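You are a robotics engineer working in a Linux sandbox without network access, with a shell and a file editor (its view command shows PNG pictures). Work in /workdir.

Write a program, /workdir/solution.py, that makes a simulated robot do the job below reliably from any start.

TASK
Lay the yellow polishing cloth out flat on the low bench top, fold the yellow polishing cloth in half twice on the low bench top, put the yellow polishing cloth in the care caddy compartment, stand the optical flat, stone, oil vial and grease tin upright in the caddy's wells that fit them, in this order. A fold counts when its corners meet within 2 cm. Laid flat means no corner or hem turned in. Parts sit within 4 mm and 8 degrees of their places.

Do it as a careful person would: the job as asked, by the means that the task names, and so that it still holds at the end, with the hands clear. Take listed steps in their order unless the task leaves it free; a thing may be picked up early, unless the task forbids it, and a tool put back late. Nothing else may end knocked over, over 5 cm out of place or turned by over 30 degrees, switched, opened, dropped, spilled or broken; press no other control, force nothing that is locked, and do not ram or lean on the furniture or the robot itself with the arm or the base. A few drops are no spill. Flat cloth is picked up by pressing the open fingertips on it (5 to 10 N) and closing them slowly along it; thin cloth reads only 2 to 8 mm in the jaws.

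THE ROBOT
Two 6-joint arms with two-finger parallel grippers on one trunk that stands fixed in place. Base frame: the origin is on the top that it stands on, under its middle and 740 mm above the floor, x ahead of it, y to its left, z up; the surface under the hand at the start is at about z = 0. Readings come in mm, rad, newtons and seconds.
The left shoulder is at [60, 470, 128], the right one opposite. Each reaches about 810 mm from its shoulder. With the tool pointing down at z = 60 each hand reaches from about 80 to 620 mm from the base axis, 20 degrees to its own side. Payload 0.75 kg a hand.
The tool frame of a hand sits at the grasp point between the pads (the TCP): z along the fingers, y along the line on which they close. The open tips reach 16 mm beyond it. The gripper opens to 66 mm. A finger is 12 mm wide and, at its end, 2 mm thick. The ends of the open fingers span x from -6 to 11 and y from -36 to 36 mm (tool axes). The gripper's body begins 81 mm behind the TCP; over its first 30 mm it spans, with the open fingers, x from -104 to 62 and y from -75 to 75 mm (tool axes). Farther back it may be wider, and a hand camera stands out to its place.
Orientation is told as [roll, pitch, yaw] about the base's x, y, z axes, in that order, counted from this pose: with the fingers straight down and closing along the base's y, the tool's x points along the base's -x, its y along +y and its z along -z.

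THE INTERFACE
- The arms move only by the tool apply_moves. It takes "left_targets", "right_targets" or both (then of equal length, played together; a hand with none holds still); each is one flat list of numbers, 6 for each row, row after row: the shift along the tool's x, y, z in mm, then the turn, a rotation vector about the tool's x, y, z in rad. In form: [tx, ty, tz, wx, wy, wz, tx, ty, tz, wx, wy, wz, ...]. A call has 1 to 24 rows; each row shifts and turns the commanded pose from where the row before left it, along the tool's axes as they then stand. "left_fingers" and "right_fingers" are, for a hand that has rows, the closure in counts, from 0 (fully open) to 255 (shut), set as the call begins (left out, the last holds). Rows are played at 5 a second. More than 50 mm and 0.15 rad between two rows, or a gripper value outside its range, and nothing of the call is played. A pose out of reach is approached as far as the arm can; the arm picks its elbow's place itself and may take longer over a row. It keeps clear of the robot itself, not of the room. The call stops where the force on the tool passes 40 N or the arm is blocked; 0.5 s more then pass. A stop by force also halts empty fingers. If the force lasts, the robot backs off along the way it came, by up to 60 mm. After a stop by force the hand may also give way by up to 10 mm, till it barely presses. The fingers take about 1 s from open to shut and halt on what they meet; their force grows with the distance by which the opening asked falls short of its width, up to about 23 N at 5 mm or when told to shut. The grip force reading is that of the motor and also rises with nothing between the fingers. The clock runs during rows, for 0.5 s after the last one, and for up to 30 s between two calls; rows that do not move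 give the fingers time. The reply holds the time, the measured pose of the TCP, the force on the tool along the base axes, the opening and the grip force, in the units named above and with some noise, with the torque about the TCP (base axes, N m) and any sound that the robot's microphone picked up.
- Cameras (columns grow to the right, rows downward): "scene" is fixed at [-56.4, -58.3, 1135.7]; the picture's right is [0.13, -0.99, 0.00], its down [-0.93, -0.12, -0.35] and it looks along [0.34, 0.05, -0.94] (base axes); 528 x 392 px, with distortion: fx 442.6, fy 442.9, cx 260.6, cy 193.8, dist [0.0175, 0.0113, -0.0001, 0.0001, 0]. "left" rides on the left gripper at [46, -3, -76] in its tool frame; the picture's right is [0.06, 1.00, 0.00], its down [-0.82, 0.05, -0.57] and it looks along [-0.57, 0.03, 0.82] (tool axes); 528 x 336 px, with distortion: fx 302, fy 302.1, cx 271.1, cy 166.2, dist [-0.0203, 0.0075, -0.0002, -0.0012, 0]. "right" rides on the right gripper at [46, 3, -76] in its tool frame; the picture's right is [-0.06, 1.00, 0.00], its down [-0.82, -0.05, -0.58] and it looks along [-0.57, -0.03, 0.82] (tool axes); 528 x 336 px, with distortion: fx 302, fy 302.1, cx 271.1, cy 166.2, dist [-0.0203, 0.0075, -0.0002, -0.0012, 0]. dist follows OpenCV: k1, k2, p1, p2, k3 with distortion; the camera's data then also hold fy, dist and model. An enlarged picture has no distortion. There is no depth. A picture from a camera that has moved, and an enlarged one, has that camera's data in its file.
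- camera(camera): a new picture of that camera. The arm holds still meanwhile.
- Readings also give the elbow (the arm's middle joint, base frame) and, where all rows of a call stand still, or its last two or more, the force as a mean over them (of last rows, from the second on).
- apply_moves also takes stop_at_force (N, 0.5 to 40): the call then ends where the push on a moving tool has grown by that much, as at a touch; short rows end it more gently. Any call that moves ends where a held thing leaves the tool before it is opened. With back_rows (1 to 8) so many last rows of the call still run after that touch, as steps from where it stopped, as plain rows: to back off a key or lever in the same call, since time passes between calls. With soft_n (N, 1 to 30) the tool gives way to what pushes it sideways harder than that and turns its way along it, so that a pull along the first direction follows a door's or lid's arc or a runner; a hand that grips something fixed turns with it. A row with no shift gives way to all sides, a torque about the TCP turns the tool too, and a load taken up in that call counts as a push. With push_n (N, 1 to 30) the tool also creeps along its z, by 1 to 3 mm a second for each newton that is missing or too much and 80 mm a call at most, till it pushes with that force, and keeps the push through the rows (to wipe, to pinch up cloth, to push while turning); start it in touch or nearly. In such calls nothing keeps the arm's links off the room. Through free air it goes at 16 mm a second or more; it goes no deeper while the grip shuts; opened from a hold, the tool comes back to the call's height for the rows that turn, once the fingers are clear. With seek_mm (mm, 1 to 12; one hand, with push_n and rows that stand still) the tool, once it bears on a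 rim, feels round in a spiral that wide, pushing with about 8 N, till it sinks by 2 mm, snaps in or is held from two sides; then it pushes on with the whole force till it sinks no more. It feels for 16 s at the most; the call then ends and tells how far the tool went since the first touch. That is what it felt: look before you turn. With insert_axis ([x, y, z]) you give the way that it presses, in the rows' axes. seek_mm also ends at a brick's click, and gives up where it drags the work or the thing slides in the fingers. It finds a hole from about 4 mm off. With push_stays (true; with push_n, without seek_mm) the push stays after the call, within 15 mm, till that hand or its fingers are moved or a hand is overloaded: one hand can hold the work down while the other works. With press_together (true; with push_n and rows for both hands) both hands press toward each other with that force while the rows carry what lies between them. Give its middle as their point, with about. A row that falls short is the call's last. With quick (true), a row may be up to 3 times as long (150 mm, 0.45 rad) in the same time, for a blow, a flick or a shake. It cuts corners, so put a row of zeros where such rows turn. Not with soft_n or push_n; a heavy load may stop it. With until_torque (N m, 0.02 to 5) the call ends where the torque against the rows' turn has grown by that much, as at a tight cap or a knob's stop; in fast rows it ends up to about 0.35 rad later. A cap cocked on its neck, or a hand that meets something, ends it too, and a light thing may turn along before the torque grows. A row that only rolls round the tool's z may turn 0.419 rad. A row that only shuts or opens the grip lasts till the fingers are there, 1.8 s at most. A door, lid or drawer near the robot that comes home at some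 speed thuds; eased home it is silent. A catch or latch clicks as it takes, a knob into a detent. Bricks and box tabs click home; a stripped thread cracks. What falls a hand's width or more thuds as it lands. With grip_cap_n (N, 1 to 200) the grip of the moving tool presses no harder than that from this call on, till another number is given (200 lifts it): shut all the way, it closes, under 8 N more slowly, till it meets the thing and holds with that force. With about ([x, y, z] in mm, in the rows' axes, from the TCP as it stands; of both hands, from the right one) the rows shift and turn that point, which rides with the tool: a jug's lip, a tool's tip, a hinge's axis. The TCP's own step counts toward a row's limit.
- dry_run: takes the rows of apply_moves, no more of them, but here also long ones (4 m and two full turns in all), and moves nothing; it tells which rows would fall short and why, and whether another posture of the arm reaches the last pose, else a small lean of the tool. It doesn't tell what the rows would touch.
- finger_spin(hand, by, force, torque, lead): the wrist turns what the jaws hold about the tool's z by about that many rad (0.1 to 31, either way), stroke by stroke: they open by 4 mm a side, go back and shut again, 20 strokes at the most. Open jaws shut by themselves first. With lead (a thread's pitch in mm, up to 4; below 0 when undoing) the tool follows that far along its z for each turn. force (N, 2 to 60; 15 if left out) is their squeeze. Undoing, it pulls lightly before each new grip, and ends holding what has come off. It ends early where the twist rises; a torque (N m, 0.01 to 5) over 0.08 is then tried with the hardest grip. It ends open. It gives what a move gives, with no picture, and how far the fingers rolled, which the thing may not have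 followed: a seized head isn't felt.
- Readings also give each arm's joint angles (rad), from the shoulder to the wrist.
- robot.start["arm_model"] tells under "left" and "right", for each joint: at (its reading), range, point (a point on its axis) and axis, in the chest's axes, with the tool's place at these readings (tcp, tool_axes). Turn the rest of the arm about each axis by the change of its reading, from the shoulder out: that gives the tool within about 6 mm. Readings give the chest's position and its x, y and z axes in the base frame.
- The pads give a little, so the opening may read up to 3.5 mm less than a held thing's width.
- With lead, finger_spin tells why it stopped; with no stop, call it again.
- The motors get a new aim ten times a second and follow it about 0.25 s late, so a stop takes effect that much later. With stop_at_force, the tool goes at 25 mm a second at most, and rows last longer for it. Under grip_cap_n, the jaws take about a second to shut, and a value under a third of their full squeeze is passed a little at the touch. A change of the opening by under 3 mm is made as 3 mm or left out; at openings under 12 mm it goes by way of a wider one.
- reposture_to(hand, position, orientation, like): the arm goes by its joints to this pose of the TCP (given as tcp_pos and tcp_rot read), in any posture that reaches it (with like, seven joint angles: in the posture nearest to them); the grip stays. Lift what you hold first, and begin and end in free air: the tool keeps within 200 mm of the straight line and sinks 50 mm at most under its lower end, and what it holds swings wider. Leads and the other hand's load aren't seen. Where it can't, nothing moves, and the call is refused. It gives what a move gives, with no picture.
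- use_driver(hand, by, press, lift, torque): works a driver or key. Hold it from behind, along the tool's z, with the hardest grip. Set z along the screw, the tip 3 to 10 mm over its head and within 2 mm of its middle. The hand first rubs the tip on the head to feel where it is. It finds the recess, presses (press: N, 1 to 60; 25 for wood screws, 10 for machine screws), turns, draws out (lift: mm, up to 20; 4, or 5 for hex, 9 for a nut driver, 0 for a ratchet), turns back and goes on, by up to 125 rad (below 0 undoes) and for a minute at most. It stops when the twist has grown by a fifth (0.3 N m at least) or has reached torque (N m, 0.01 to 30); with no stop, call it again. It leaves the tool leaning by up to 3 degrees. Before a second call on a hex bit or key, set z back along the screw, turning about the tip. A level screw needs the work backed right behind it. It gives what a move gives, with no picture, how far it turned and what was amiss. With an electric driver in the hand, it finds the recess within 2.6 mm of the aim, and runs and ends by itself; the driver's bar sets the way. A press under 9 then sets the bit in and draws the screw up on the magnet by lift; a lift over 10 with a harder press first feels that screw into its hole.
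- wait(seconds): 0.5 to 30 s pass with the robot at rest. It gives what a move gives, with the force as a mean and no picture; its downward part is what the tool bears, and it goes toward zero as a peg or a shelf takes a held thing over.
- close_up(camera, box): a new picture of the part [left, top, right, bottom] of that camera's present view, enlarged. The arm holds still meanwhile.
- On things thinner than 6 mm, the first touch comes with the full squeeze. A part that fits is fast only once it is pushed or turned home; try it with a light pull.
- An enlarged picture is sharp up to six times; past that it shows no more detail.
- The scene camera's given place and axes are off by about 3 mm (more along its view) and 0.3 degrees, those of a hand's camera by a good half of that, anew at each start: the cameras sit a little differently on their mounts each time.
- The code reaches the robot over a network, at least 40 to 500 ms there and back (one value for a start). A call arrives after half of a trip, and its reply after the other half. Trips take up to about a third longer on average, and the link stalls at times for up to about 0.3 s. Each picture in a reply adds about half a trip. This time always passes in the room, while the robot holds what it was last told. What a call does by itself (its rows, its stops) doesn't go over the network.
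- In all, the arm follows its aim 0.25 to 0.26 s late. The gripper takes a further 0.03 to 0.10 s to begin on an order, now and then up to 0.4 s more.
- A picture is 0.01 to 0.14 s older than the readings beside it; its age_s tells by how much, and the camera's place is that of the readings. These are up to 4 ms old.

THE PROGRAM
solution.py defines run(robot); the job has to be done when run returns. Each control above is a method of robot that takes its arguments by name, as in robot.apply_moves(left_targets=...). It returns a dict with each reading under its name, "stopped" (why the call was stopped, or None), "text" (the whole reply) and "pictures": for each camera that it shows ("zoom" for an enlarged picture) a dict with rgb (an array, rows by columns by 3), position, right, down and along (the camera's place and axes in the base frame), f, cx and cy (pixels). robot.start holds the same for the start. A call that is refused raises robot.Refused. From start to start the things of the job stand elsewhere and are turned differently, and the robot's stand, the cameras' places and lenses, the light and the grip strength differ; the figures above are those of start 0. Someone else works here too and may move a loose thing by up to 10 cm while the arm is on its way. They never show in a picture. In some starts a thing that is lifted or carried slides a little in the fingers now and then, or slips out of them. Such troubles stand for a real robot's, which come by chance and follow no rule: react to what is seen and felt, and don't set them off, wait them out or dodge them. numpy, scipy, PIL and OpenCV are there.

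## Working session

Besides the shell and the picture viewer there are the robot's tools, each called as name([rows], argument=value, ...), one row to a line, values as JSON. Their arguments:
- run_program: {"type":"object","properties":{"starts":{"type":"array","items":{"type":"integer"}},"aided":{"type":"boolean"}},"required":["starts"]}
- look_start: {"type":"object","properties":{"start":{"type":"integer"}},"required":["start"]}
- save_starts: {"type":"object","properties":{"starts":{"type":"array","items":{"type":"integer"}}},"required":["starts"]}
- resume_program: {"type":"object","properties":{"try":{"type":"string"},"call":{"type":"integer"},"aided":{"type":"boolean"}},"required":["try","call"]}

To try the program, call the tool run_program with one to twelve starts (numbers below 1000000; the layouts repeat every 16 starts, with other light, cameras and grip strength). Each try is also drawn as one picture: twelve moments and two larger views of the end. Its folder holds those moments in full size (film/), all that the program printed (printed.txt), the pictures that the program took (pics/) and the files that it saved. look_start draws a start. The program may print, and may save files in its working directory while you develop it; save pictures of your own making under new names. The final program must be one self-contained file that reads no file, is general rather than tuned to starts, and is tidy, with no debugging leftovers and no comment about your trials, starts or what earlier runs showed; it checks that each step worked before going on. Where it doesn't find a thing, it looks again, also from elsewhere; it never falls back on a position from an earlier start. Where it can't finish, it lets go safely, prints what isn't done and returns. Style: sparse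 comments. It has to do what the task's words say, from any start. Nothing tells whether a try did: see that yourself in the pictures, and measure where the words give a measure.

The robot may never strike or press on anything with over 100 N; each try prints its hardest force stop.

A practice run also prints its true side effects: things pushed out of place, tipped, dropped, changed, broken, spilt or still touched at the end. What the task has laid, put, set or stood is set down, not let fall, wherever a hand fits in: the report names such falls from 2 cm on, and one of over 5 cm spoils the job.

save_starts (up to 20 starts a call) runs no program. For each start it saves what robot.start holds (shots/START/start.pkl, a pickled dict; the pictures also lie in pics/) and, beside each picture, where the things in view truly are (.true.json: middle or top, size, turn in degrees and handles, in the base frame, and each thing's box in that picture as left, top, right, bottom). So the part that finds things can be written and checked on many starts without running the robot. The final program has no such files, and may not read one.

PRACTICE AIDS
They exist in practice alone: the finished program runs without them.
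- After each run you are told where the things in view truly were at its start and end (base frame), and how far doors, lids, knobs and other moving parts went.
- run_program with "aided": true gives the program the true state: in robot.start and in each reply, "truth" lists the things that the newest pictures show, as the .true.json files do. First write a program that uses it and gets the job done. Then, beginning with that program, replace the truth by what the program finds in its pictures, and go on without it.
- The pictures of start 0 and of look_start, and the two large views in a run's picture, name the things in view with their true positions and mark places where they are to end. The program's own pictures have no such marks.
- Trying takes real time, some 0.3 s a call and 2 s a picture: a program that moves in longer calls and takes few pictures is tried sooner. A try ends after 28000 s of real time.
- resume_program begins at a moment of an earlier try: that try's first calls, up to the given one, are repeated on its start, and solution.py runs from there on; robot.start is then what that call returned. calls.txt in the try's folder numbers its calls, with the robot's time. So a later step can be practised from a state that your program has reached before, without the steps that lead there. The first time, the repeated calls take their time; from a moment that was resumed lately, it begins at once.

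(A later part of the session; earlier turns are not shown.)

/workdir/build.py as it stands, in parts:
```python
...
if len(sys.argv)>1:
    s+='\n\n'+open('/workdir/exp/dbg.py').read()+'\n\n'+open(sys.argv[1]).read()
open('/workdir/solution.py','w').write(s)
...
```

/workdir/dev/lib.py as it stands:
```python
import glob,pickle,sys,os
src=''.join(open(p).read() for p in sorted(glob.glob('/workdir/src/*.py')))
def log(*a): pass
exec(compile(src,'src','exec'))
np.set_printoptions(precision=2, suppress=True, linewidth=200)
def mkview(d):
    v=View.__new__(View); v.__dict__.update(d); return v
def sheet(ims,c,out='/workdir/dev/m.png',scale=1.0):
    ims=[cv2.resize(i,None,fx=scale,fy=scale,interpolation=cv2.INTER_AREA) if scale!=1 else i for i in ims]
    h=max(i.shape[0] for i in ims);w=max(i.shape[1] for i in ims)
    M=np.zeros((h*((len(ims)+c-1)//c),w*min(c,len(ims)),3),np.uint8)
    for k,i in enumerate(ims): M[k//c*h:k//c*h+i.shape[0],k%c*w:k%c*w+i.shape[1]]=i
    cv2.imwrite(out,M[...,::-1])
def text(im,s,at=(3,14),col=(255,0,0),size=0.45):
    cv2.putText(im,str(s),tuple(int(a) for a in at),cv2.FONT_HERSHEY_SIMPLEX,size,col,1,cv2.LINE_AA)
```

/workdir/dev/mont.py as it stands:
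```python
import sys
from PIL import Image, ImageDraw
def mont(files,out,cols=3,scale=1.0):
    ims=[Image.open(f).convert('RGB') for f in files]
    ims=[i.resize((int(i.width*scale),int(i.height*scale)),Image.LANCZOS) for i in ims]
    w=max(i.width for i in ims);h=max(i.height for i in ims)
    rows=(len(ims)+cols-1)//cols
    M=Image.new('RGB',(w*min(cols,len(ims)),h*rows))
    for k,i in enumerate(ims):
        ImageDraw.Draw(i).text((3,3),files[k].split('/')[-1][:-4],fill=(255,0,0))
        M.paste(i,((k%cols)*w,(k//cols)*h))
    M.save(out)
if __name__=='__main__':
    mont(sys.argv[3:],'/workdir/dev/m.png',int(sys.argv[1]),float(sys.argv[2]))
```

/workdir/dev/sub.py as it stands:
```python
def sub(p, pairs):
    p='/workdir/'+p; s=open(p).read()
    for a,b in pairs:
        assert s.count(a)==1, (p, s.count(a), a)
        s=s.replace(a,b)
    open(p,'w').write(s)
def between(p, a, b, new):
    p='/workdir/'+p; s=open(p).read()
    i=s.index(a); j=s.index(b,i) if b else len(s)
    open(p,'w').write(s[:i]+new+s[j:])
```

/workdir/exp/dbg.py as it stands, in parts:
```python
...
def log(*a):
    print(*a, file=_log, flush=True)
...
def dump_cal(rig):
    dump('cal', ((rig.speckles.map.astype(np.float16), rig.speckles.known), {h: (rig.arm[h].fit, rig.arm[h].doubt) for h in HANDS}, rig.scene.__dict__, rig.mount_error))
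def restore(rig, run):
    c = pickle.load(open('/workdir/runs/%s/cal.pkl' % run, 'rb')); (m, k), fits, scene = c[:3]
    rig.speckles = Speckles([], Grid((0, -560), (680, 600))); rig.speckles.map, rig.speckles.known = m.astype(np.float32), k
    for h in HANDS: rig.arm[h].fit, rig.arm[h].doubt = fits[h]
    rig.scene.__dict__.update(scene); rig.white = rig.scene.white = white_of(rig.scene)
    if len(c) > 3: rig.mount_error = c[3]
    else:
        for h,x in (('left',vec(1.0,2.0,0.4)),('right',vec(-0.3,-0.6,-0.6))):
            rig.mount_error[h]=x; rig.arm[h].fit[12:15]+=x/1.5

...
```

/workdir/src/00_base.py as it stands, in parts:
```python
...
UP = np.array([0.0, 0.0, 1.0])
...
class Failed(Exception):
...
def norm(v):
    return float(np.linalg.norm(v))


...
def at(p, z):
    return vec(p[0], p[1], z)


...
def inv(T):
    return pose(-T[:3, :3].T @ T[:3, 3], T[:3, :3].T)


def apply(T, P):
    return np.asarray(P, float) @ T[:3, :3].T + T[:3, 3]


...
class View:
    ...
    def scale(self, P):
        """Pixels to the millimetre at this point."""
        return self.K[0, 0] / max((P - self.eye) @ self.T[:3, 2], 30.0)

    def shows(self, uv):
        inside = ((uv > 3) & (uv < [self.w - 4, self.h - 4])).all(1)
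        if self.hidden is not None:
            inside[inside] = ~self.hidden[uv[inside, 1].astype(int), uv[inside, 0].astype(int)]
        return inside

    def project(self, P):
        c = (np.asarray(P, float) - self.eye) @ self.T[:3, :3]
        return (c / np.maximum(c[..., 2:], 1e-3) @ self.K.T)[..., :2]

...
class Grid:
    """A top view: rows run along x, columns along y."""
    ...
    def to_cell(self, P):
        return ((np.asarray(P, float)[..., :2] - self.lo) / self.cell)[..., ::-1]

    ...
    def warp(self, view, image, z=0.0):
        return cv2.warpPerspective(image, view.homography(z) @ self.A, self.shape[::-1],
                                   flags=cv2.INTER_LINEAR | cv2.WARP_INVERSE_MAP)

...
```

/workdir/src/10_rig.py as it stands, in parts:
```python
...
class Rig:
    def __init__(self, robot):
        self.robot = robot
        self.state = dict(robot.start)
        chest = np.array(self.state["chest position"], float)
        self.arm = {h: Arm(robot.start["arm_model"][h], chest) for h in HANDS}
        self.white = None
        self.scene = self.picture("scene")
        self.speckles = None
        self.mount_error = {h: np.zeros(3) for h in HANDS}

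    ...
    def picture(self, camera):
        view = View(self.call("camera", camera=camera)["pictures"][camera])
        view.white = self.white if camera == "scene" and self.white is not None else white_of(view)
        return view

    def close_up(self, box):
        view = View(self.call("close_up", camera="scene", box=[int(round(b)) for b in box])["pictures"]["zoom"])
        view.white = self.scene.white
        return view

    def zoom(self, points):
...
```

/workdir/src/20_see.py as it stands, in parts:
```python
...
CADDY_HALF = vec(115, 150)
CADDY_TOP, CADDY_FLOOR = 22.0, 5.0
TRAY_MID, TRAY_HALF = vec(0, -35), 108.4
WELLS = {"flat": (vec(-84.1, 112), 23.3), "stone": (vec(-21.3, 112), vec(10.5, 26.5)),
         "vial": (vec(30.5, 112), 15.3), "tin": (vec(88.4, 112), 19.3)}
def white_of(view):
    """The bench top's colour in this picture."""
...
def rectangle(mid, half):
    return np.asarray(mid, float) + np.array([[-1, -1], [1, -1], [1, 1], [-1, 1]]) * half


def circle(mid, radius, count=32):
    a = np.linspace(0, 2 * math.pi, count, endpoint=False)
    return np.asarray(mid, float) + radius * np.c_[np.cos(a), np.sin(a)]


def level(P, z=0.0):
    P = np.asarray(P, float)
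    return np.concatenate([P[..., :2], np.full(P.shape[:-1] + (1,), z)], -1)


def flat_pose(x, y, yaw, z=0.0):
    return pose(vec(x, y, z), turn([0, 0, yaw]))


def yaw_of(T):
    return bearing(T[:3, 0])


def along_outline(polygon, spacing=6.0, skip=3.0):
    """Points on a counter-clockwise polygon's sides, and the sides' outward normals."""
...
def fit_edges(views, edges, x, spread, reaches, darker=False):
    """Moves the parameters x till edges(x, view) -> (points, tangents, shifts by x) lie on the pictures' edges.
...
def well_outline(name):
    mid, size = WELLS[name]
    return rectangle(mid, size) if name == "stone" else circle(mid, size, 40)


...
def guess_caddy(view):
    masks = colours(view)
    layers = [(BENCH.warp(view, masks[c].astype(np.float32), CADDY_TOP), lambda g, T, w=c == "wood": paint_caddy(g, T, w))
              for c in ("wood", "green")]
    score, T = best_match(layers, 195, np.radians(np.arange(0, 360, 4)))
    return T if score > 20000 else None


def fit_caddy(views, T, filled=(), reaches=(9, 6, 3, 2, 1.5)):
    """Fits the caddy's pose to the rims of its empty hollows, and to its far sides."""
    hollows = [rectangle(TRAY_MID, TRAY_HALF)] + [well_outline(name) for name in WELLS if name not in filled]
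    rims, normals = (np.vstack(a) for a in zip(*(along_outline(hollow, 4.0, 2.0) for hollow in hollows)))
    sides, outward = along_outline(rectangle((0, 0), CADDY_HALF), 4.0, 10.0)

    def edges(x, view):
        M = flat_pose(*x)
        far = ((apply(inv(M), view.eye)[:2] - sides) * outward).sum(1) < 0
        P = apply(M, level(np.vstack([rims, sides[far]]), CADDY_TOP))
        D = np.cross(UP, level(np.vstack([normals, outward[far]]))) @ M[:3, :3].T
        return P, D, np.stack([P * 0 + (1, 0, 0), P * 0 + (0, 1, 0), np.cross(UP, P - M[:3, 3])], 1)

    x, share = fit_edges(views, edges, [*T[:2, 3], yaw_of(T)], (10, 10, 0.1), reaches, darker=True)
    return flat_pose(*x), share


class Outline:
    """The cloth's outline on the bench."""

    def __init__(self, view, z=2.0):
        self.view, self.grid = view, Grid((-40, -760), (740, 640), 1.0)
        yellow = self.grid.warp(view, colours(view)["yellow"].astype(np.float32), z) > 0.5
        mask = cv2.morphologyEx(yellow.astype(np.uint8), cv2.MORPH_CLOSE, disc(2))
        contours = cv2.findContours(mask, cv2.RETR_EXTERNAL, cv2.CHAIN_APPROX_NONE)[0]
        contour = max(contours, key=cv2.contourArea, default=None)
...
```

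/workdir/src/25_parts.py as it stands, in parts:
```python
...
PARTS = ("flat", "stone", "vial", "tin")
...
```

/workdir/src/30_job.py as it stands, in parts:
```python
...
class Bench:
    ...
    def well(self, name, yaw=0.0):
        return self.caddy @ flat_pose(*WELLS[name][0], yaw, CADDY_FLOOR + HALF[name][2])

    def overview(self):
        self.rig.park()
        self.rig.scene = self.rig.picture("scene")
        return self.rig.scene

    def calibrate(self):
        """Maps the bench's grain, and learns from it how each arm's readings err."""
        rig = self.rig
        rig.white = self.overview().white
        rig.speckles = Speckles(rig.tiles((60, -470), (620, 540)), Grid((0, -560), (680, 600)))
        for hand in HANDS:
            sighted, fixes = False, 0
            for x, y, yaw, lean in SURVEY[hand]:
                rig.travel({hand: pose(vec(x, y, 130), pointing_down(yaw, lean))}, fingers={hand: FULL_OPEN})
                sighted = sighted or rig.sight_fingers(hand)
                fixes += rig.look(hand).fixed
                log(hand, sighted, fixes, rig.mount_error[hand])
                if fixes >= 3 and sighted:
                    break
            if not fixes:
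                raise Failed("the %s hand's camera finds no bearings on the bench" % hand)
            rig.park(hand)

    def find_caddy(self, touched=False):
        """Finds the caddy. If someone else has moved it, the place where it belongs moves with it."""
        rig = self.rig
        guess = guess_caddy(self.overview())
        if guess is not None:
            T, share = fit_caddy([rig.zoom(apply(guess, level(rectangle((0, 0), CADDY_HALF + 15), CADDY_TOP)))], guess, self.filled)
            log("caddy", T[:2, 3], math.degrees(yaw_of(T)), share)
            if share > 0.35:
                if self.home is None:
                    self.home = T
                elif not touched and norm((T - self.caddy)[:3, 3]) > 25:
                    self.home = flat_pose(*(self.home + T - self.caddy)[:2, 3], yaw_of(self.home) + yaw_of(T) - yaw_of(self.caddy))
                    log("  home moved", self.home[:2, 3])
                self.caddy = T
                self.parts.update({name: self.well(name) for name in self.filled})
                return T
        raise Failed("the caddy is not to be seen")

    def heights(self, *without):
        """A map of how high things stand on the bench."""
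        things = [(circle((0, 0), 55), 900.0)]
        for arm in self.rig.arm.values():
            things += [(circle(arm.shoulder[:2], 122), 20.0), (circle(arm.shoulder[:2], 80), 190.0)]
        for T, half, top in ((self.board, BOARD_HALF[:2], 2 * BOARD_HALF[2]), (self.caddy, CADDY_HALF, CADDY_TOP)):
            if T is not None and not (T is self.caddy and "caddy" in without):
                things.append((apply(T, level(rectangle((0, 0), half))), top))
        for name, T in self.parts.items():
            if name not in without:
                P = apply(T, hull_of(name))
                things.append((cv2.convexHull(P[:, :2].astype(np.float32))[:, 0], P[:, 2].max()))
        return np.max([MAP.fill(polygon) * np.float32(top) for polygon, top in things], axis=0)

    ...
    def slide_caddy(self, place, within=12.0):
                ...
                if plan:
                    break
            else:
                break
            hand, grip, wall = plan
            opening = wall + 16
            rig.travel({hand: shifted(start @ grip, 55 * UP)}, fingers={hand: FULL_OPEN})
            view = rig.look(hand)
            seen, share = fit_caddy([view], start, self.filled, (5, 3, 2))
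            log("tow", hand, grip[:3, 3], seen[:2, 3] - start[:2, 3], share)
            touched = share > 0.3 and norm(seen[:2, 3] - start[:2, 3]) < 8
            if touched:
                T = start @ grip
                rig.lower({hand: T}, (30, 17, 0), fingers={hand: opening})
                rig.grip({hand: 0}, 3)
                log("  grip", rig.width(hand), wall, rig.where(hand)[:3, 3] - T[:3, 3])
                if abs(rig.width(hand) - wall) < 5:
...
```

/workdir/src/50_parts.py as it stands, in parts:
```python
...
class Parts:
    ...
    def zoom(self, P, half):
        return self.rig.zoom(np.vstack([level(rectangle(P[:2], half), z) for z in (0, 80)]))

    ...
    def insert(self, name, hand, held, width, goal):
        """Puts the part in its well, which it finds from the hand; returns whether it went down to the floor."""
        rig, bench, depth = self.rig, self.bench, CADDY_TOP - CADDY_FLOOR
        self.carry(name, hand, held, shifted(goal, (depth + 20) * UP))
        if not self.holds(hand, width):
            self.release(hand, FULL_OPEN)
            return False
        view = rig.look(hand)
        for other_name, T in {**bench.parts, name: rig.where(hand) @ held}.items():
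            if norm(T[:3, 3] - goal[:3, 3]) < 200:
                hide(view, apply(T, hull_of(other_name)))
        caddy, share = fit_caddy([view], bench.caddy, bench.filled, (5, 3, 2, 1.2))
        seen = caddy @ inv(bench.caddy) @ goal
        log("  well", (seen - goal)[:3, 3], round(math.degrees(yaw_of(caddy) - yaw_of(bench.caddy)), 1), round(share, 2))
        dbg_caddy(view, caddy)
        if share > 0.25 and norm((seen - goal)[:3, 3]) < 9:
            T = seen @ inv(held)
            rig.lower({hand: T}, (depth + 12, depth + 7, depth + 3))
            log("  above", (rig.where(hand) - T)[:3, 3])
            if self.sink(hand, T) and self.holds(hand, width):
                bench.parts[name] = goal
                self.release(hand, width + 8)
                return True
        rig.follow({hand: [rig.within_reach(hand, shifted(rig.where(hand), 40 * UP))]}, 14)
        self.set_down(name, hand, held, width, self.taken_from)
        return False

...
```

View /workdir/dev/m.png

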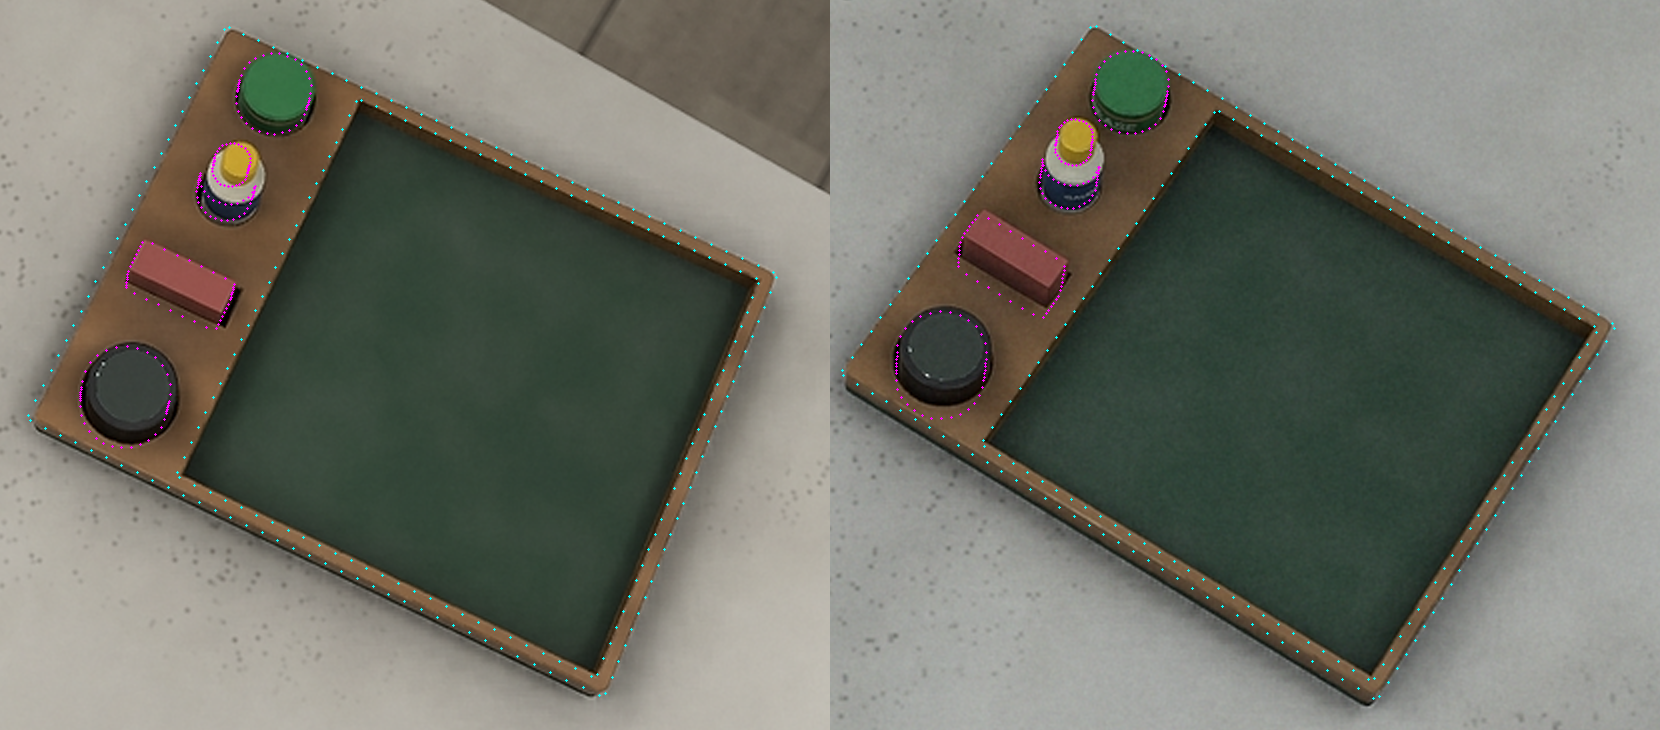

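```bash
cd /workdir/dev; python3 - <<'EOF'
from sub import *
between('src/20_see.py','def fit_caddy(','class Outline:','''def fit_caddy(views, T, filled=(), reaches=(9, 6, 3, 2, 1.5), stretch=1e-4):
    """Fits the caddy to the rims of its empty hollows and its far sides; returns its pose, the fit's share and its scale."""
    hollows = [rectangle(TRAY_MID, TRAY_HALF)] + [well_outline(name) for name in WELLS if name not in filled]
    rims, normals = (np.vstack(a) for a in zip(*(along_outline(hollow, 4.0, 2.0) for hollow in hollows)))
    sides, outward = along_outline(rectangle((0, 0), CADDY_HALF), 4.0, 10.0)

    def edges(x, view):
        M = flat_pose(*x[:3])
        far = ((apply(inv(M), view.eye)[:2] - sides) * outward).sum(1) < 0
        P, N = (level(np.vstack(a)) @ M[:3, :3].T for a in ((rims, sides[far]), (normals, outward[far])))
        return (x[3] * P + at(x, CADDY_TOP), np.cross(UP, N),
                np.stack([P * 0 + (1, 0, 0), P * 0 + (0, 1, 0), np.cross(UP, P), P], 1))

    x, share = fit_edges(views, edges, [*T[:2, 3], yaw_of(T), 1.0], (10, 10, 0.1, stretch), reaches, darker=True)
    return flat_pose(*x[:3]), share, x[3]


''')
EOF
cat > scale.py <<'EOF'
from lib import *
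import json,re
def load(f,white=None):
    j=json.load(open(f[:-4]+'.json')); j['rgb']=cv2.imread(f)[...,::-1]; v=View(j); v.white=white_of(v) if white is None else white; return v
for s in (1,3,4,5,7,9,11,13,14):
    d=f'/workdir/runs/065_start{s}/pics/'; Z=sorted(glob.glob(d+'*_zoom.png')); S=sorted(glob.glob(d+'*_scene.png'))
    out=[]
    for z in Z:
        n=int(z[-12:-9]); prev=d+'%03d_scene.png'%(n-1)
        if prev in S and n>40:
            sc=load(prev); g=guess_caddy(sc); v=load(z,sc.white)
            if g is None or not v.shows(v.project(apply(g,level(rectangle((0,0),CADDY_HALF),22)))).all(): continue
            C,share,k=fit_caddy([v],g,PARTS if z==Z[-1] else (),stretch=0.02)
            if z==Z[-1] or len(out)<2: out.append('%.4f/%.2f'%(k,share))
    v=load(Z[-1],sc.white); v.T[:3,3]+=v.T[:3,2]*0; 
    # true scale from parts vs truth
    P=[];Q=[]
    for f in sorted(glob.glob(f'/workdir/runs/065_start{s}/p*.pkl')):
        name,vs,T,tr=pickle.load(open(f,'rb'))
        if name in tr and vs[-1].get('fixed') and len(vs)==1 and T[2,3]<40 and norm(T[:3,3]-tr[name]['centre'])<14: P.append(T[:2,3]); Q.append(tr[name]['centre'][:2])
    P,Q=np.array(P),np.array(Q,float); P-=P.mean(0); Q-=Q.mean(0)
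    print(s,out,'parts scale %.4f'%((P*Q).sum()/(Q*Q).sum()))
EOF
python3 scale.py
```

```text
1 ['0.9928/0.81', '0.9906/0.84', '0.9918/0.86'] parts scale 0.9970
3 ['0.9984/0.79', '0.9995/0.88', '0.9974/0.76'] parts scale 1.0017
4 ['0.9964/0.84', '0.9962/0.87', '0.9953/0.85'] parts scale 0.9967
5 ['1.0000/0.87', '1.0010/0.86', '0.9995/0.93'] parts scale 0.9990
7 ['0.9970/0.90', '0.9976/0.91', '0.9967/0.87'] parts scale 0.9956
9 ['0.9969/0.85', '0.9978/0.91', '0.9957/0.82'] parts scale 0.9994
11 ['0.9964/0.79', '0.9947/0.88', '0.9958/0.76'] parts scale 1.0007
13 ['0.9968/0.72', '0.9987/0.84', '0.9968/0.71'] parts scale 0.9998
14 ['0.9931/0.87', '0.9941/0.87', '0.9928/0.87'] parts scale 0.9959
```

```bash
cd /workdir/dev; python3 - <<'EOF'
from sub import *
sub('src/10_rig.py',[("        self.white = None\n","        self.white, self.scene_scale = None, 1.0\n"),
("""        view.white = self.white if camera == "scene" and self.white is not None else white_of(view)
        return view
""","""        view.white = self.white if camera == "scene" and self.white is not None else white_of(view)
        view.T[2, 3] /= self.scene_scale if camera == "scene" else 1.0
        return view
"""),
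("""        view.white = self.scene.white
""","""        view.white = self.scene.white
        view.T[2, 3] /= self.scene_scale
""")])
between('src/30_job.py','    def find_caddy(','    def heights(','''    def see_caddy(self):
        """The caddy's pose, and how large it seems."""
        for _ in range(2):
            guess = guess_caddy(self.overview())
            if guess is not None:
                view = self.rig.zoom(apply(guess, level(rectangle((0, 0), CADDY_HALF + 15), CADDY_TOP)))
                T, share, scale = fit_caddy([view], guess, self.filled, stretch=0.01)
                log("caddy", T[:2, 3], round(math.degrees(yaw_of(T)), 1), round(share, 2), round(scale, 4))
                if share > 0.3:
                    return T, scale
        raise Failed("the caddy is not to be seen")

    def find_caddy(self, touched=False):
        """Finds the caddy. If someone else has moved it, the place where it belongs moves with it."""
        T = self.see_caddy()[0]
        if self.home is None:
            self.home = T
        elif not touched and norm((T - self.caddy)[:3, 3]) > 25:
            self.home = flat_pose(*(self.home + T - self.caddy)[:2, 3], yaw_of(self.home) + yaw_of(T) - yaw_of(self.caddy))
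            log("  home moved", self.home[:2, 3])
        self.caddy = T
        self.parts.update({name: self.well(name) for name in self.filled})
        return T

''')
sub('src/30_job.py',[("""        rig.white = self.overview().white
""","""        rig.white = self.overview().white
        rig.scene_scale = self.see_caddy()[1] + 0.001
        self.overview()
"""),
('"""Maps the bench\'s grain, and learns from it how each arm\'s readings err."""','"""Scales the scene camera by the caddy, maps the bench\'s grain, and learns from it how each arm\'s readings err."""'),
("seen, share = fit_caddy([view], start","seen, share, _ = fit_caddy([view], start")])
sub('src/50_parts.py',[("caddy, share = fit_caddy(","caddy, share, _ = fit_caddy(")])
sub('exp/dbg.py',[("rig.scene.__dict__, rig.mount_error))","rig.scene.__dict__, rig.mount_error, rig.scene_scale))"),
("    if len(c) > 3: rig.mount_error = c[3]\n","    if len(c) > 4: rig.scene_scale = c[4]\n    if len(c) > 3: rig.mount_error = c[3]\n")])
EOF
cd ..
```

```text
(no output)
```

```bash
cd /workdir; for s in 0 1 3 4 5 6 8 11 12 13 14 15; do echo -n "$s: "; grep -v area runs/063_start$s/log.txt | awk '/^c[0-9][0-9] \[/{printf "%s ", $(NF-2)} /^ pair.*True/{printf "S "} /^ lift/{printf "L"} /caught/{printf "c%s ", $2} /hand over/{printf "H "} /pinch.* 0\.0\)/{printf "p0 "} /STOP/{printf "STOP "} /smooth/{printf "sm "} /fold bias/{printf "FOLD "}'; echo; done; cat dev/corn.py
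```

```text
0: 0.24 Lc1.8 0.4 Lc2.0 0.47 S 0.75 S 1.0 FOLD 0.26 S STOP 0.22 Lc1.8 0.47 S 0.85 S 0.87 S 0.82 S STOP 0.39 S 
1: 0.21 Lc3.5 0.57 S 0.97 sm 0.97 S 0.94 S 0.96 sm 0.98 FOLD 0.27 Lc2.4 H c2.4 H c1.8 H c1.8 0.42 Lc1.8 
3: 0.24 Lc1.4 0.38 S STOP 0.27 Lc1.7 0.41 Lc2.4 0.46 S 0.66 S 0.66 S 0.63 S 0.82 S STOP 0.25 Lc1.9 H c2.2 0.46 Lc1.4 0.45 Lc5.0 
4: 0.22 Lc1.4 H c1.7 0.52 S 0.99 sm 0.99 S 0.97 sm 0.99 FOLD 0.28 Lc1.8 H c1.4 0.46 Lc1.7 H c1.6 0.37 S 0.47 S 0.46 S 
5: 0.21 Lc1.6 H c1.6 0.39 Lc2.4 0.44 Lc2.2 0.39 S 0.61 S 0.89 S 0.98 S 0.94 S 0.93 S 0.89 S 0.92 S 
6: 0.21 Lc2.0 H c1.7 0.43 S p0 0.45 Lc2.3 H c1.4 0.29 Lc2.0 H c1.7 0.46 S 0.97 S 0.97 sm 0.98 S 0.96 sm 0.99 FOLD 
8: 0.21 Lc1.4 0.6 S 0.98 S 0.99 FOLD 0.27 S 0.27 S 0.27 Lc1.8 H c1.8 0.55 S 0.88 S 0.98 S 0.98 sm 0.99 FOLD 0.26 Lc1.8 H c1.4 
11: 0.21 Lc6.5 H c1.5 0.45 Lc2.7 0.33 Lc4.4 H c1.7 0.43 Lc3.6 0.46 S 0.89 S 0.95 S 0.98 sm 0.99 S 0.99 sm 0.98 S 0.97 sm 
12: 0.22 Lc2.3 H c2.9 H c2.3 H c1.5 0.44 S p0 0.47 S 0.47 S p0 0.5 S 0.44 Lc0.2 c2.3 0.33 S 0.97 sm 0.97 S p0 0.97 S 0.98 sm 0.99 FOLD 0.27 Lc1.5 H c1.3 
13: 0.22 Lc2.4 H c5.2 H c1.8 H c2.5 H c2.3 H 
14: 0.21 Lc1.6 0.37 S 0.96 sm 0.96 S 0.96 S 0.97 S 0.95 sm 0.98 S 0.98 S 0.96 S 0.88 S p0 0.88 S 0.97 sm 0.98 S 
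15: 0.22 Lc2.5 H c0.3 c6.6 0.46 S p0 0.46 S 0.45 S 0.43 S 0.45 S 0.65 S 0.41 Lp0 0.42 S p0 0.41 Lc0.0 c2.0 H c6.9 0.4 Lc2.5 H c8.4 H 
import sys,pickle,cv2,numpy as np
sys.path.insert(0,'dev')
from lib import *
rows=[]
for f in sys.argv[1:]:
    d,w,T=pickle.load(open(f,'rb')); v=View.__new__(View); v.__dict__.update(d)
    row=[]
    for c in T['cloth']['own_corners']:
        g=Grid(np.array(c[:2])-40,np.array(c[:2])+40,0.33)
        im=g.warp(v,v.rgb,2)[:240,:240]; row.append(im[::-1,::-1])
    rows.append(np.hstack(row))
im=np.vstack(rows)
cv2.imwrite('dev/m.png',im[...,::-1])
```

```bash
cd /workdir; python3 dev/mont.py 10 0.4 $(for s in 1 5 6 12 14; do for k in 01 02 03 04 05 06 07 08 09 10; do f=runs/063_start$s/c$k.png; [ -f $f ] && echo $f || echo runs/063_start$s/c00.png; done; done)
```

```text
(no output)
```

View /workdir/dev/m.png

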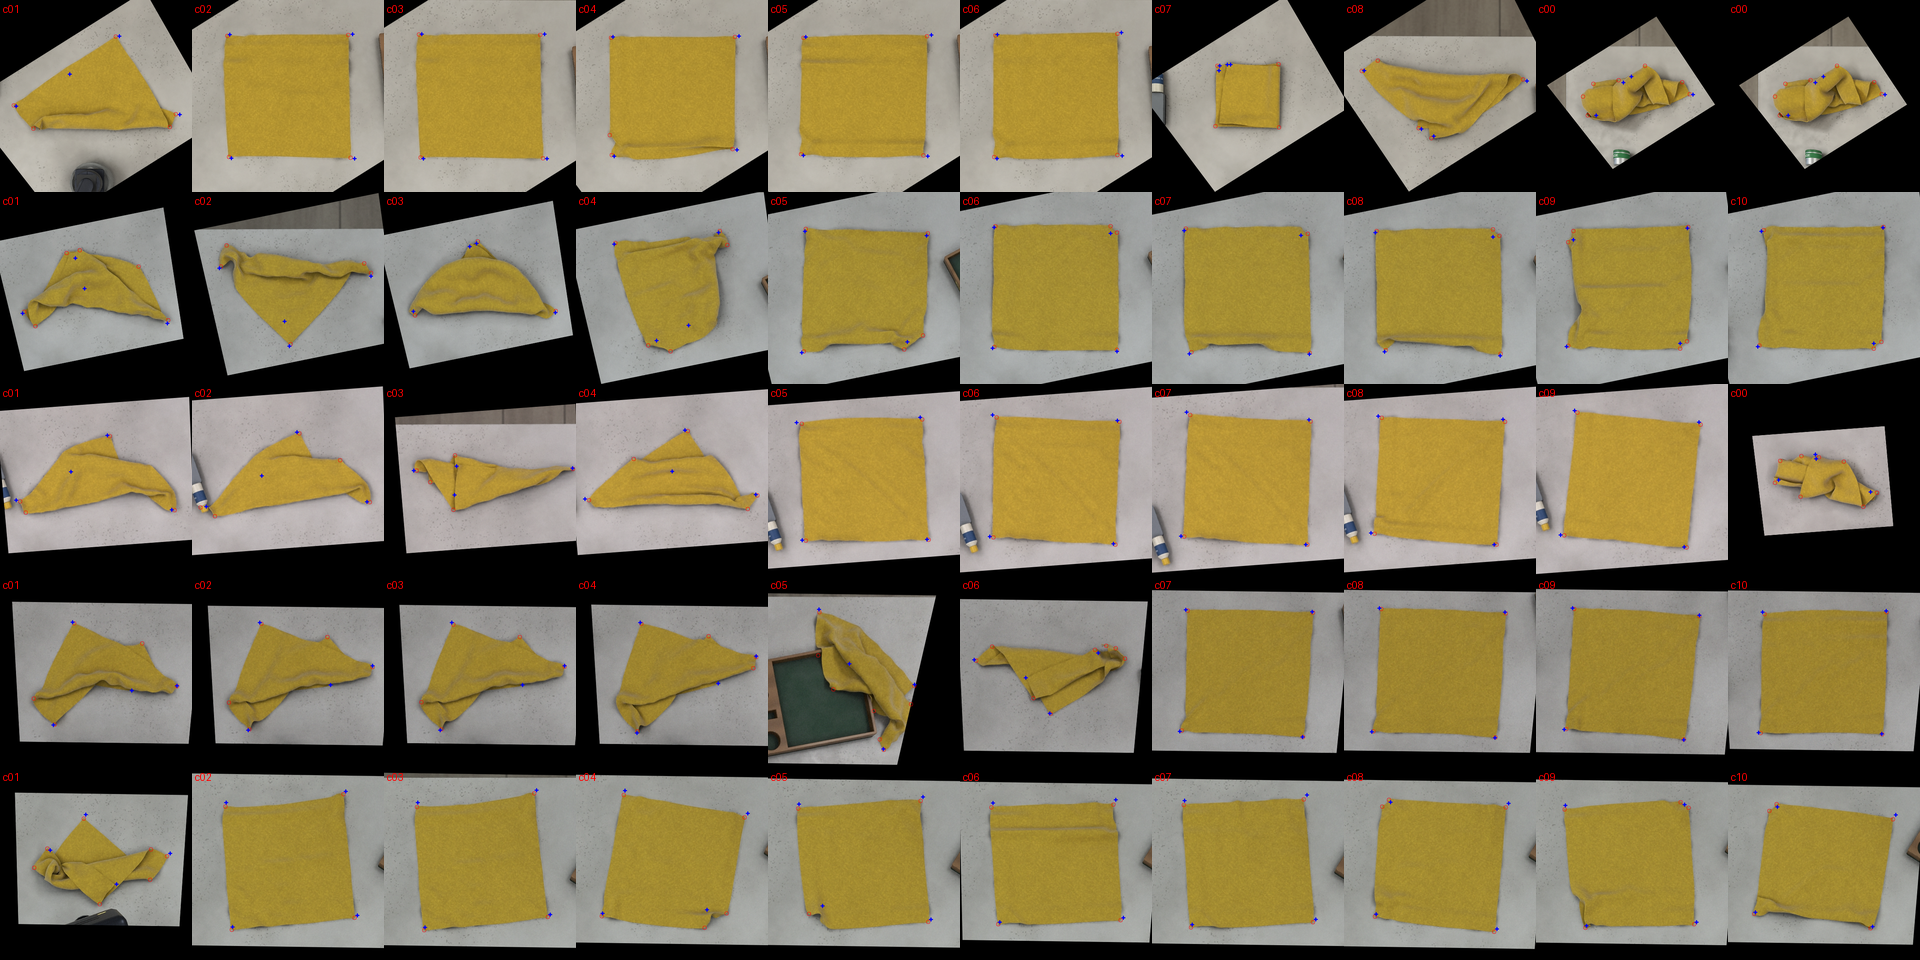

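```bash
cd /workdir; for s in 0 1 4 6 8 12; do echo "== $s"; grep -B3 -A8 "fold bias" runs/063_start$s/log.txt | grep -E "^c[0-9]+ \[|fold bias|pinch|hung|laid|rolled|^f[0-9]+ \[" | sed 's/array//g; s/sides.*//; s/, /,/g; s/  */ /g' | cut -c1-150; done
```

```text
== 0
c04 [[183,116,3],[170,-194,1],[487,-202,1],[495,110,2]] 
 fold bias -0.2
 pinch [('left',([-1. ,-1.7,-0.7]),3.0),('right',([-0.7,-0.3,-0.6]),3.2)]
 hung [[406,116,42],[412,-198,39],[422,-197,38],[423,116,42]] [2.8,2.8] [[409,98,182],[409,-189,180]]
 laid [[367,117,1],[371,-199,1],[380,-200,3],[381,115,5]] [2.8,2.8] [[238,97,8],[237,-189,10]]
 rolled [[366,122,1],[376,109,8],[370,125,4],[376,123,3]] [35.8,2.8] [[201,718,231],[234,103,14]]
f05 [[367,122,1],[376,108,8],[370,125,5],[376,123,2]] 
c05 [[367,122,1],[376,108,8],[370,125,5],[376,123,2]] 
== 1
c06 [[539,108,1],[544,-202,2],[236,-204,7],[229,109,1]] 
 fold bias 1.7
 pinch [('left',([-0.4,-0.1,-0.2]),2.8),('right',([-1.2, 0.9,-1.1]),3.1)]
 hung [[408,104,44],[409,-212,39],[398,-207,45],[407,104,49]] [2.8,2.8] [[409,98,184],[407,-186,180]]
 laid [[375,101,1],[378,-215,1],[367,-209,1],[363,103,4]] [2.8,2.8] [[237,96,8],[238,-188,10]]
 rolled [[367,117,1],[370,99,2],[370,90,11],[355,119,1]] [35.7,2.8] [[201,718,233],[235,101,14]]
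f07 [[367,117,1],[370,98,2],[370,90,10],[355,119,1]] 
c07 [[367,117,1],[370,98,2],[370,90,10],[355,119,1]] 
== 4
c05 [[230,-197,9],[544,-198,1],[549,108,2],[236,117,10]] 
 fold bias -4.9
 pinch [('left',([-3. ,-1. ,-1.5]),2.8),('right',([-0.1, 2.6, 0.3]),5.9)]
 hung [[394,-198,57],[407,-206,35],[411,106,29],[396,109,61]] [2.8,2.8] [[409,98,184],[408,-188,180]]
 laid [[352,-209,1],[354,-212,1],[363,103,1],[360,105,1]] [2.8,2.8] [[238,98,7],[240,-188,12]]
 rolled [[355,99,32],[360,108,23],[336,140,3],[325,138,1]] [35.8,2.8] [[202,717,235],[232,99,11]]
f06 [[356,99,32],[362,108,23],[336,140,2],[325,138,1]] 
c06 [[356,99,32],[362,108,23],[336,140,2],[325,138,1]] 
== 6
c09 [[169,91,7],[139,-218,7],[451,-255,2],[480,56,8]] 
 fold bias 2.4
 pinch [('left',([-3.5,-1.8,-1.2]),2.6),('right',([-1.7, 1.1,-1.4]),2.6)]
 hung [[409,84,43],[391,-226,41],[413,-243,58],[428,66,43]] [2.6,2.6] [[409,60,182],[409,-223,176]]
 laid [[374,78,4],[344,-206,1],[358,-250,6],[382,62,10]] [2.6,2.6] [[234,56,7],[236,-226,13]]
 rolled [[372,81,2],[352,63,26],[357,106,1],[379,67,8]] [35.7,2.9] [[200,717,233],[232,64,6]]
f10 [[373,80,3],[352,62,26],[357,106,1],[379,66,8]] 
== 8
c03 [[509,-202,1],[509,110,1],[193,114,2],[201,-193,13]] 
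 fold bias -4.9
 pinch [('left',([-3.2,-0. ,-1.5]),3.5),('right',([ 1. ,-0.5,-1.2]),2.8)]
 hung [[417,-206,43],[411,109,28],[396,128,62],[393,-181,45]] [2.4,2.4] [[408,101,185],[406,-188,180]]
 laid [[374,-208,1],[330,97,1],[293,116,1],[342,-183,1]] [2.1,2.8] [[236,97,7],[238,-186,10]]
 rolled [[351,149,1],[307,122,1],[275,133,1],[359,109,25]] [36.0,2.4] [[201,718,232],[233,97,9]]
f04 [[352,149,1],[308,122,1],[275,134,1],[360,108,25]] 
c04 [[352,149,1],[308,122,1],[275,134,1],[360,108,25]] 
c11 [[446,-199,1],[131,-196,3],[138,118,1],[448,112,1]] 
 fold bias 1.3
 pinch [('left',([-1.2, 1.5,-1.5]),2.8),('right',([-1.1,-0.2,-0.9]),2.8)]
 hung [[422,-196,39],[411,-197,39],[412,118,43],[414,115,47]] [2.8,2.4] [[409,99,182],[408,-190,178]]
 laid [[379,-197,2],[368,-199,1],[369,117,1],[375,117,1]] [2.8,2.4] [[235,99,9],[237,-188,10]]
 rolled [[355,136,6],[368,118,8],[364,126,1],[369,126,3]] [35.7,2.4] [[200,718,234],[233,100,13]]
f12 [[356,136,6],[368,118,8],[364,126,1],[369,126,3]] 
c12 [[356,136,6],[368,118,8],[364,126,1],[369,126,3]] 
== 12
c11 [[544,-193,5],[544,113,3],[234,127,3],[230,-184,3]] 
 fold bias -2.8
 pinch [('left',([ 0.3,-0.6,-1.3]),3.2),('right',([-1.6, 1.8,-1.9]),3.0)]
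 hung [[413,-211,56],[415,105,44],[399,119,46],[407,-193,41]] [2.9,2.9] [[408,94,183],[408,-186,180]]
 laid [[371,-210,4],[380,106,7],[370,120,1],[374,-195,1]] [3.0,3.0] [[239,96,7],[238,-184,10]]
 rolled [[360,134,1],[379,107,5],[369,121,1],[377,105,7]] [35.9,2.9] [[202,718,234],[236,97,13]]
f12 [[360,134,1],[379,107,6],[369,121,1],[376,105,7]] 
c12 [[360,134,1],[379,107,6],[369,121,1],[376,105,7]] 
```

```bash
cd /workdir; python3 dev/mont.py 4 0.85 $(ls runs/063_start*/strip*.png) ; cp dev/m.png dev/m1.png; python3 - <<'EOF'
import sys,glob; sys.path.insert(0,'dev')
from lib import *
ims=[]
for f in sorted(glob.glob('/workdir/runs/063_start*/f[0-9]*.pkl')):
    d,w,T=pickle.load(open(f,'rb')); v=mkview(d); o=Outline(v,4)
    g=Grid(o.mid-115,o.mid+115,0.55); im=g.warp(v,v.rgb,4)
    for k,c in enumerate(T['cloth']['own_corners']): cv2.circle(im,tuple(g.to_cell(c).astype(int).tolist()),3,(0,0,255),-1)
    im=np.ascontiguousarray(im[::-1,::-1]); text(im,f[-16:]); ims.append(im)
sheet(ims,4)
EOF
```

```text
(no output)
```

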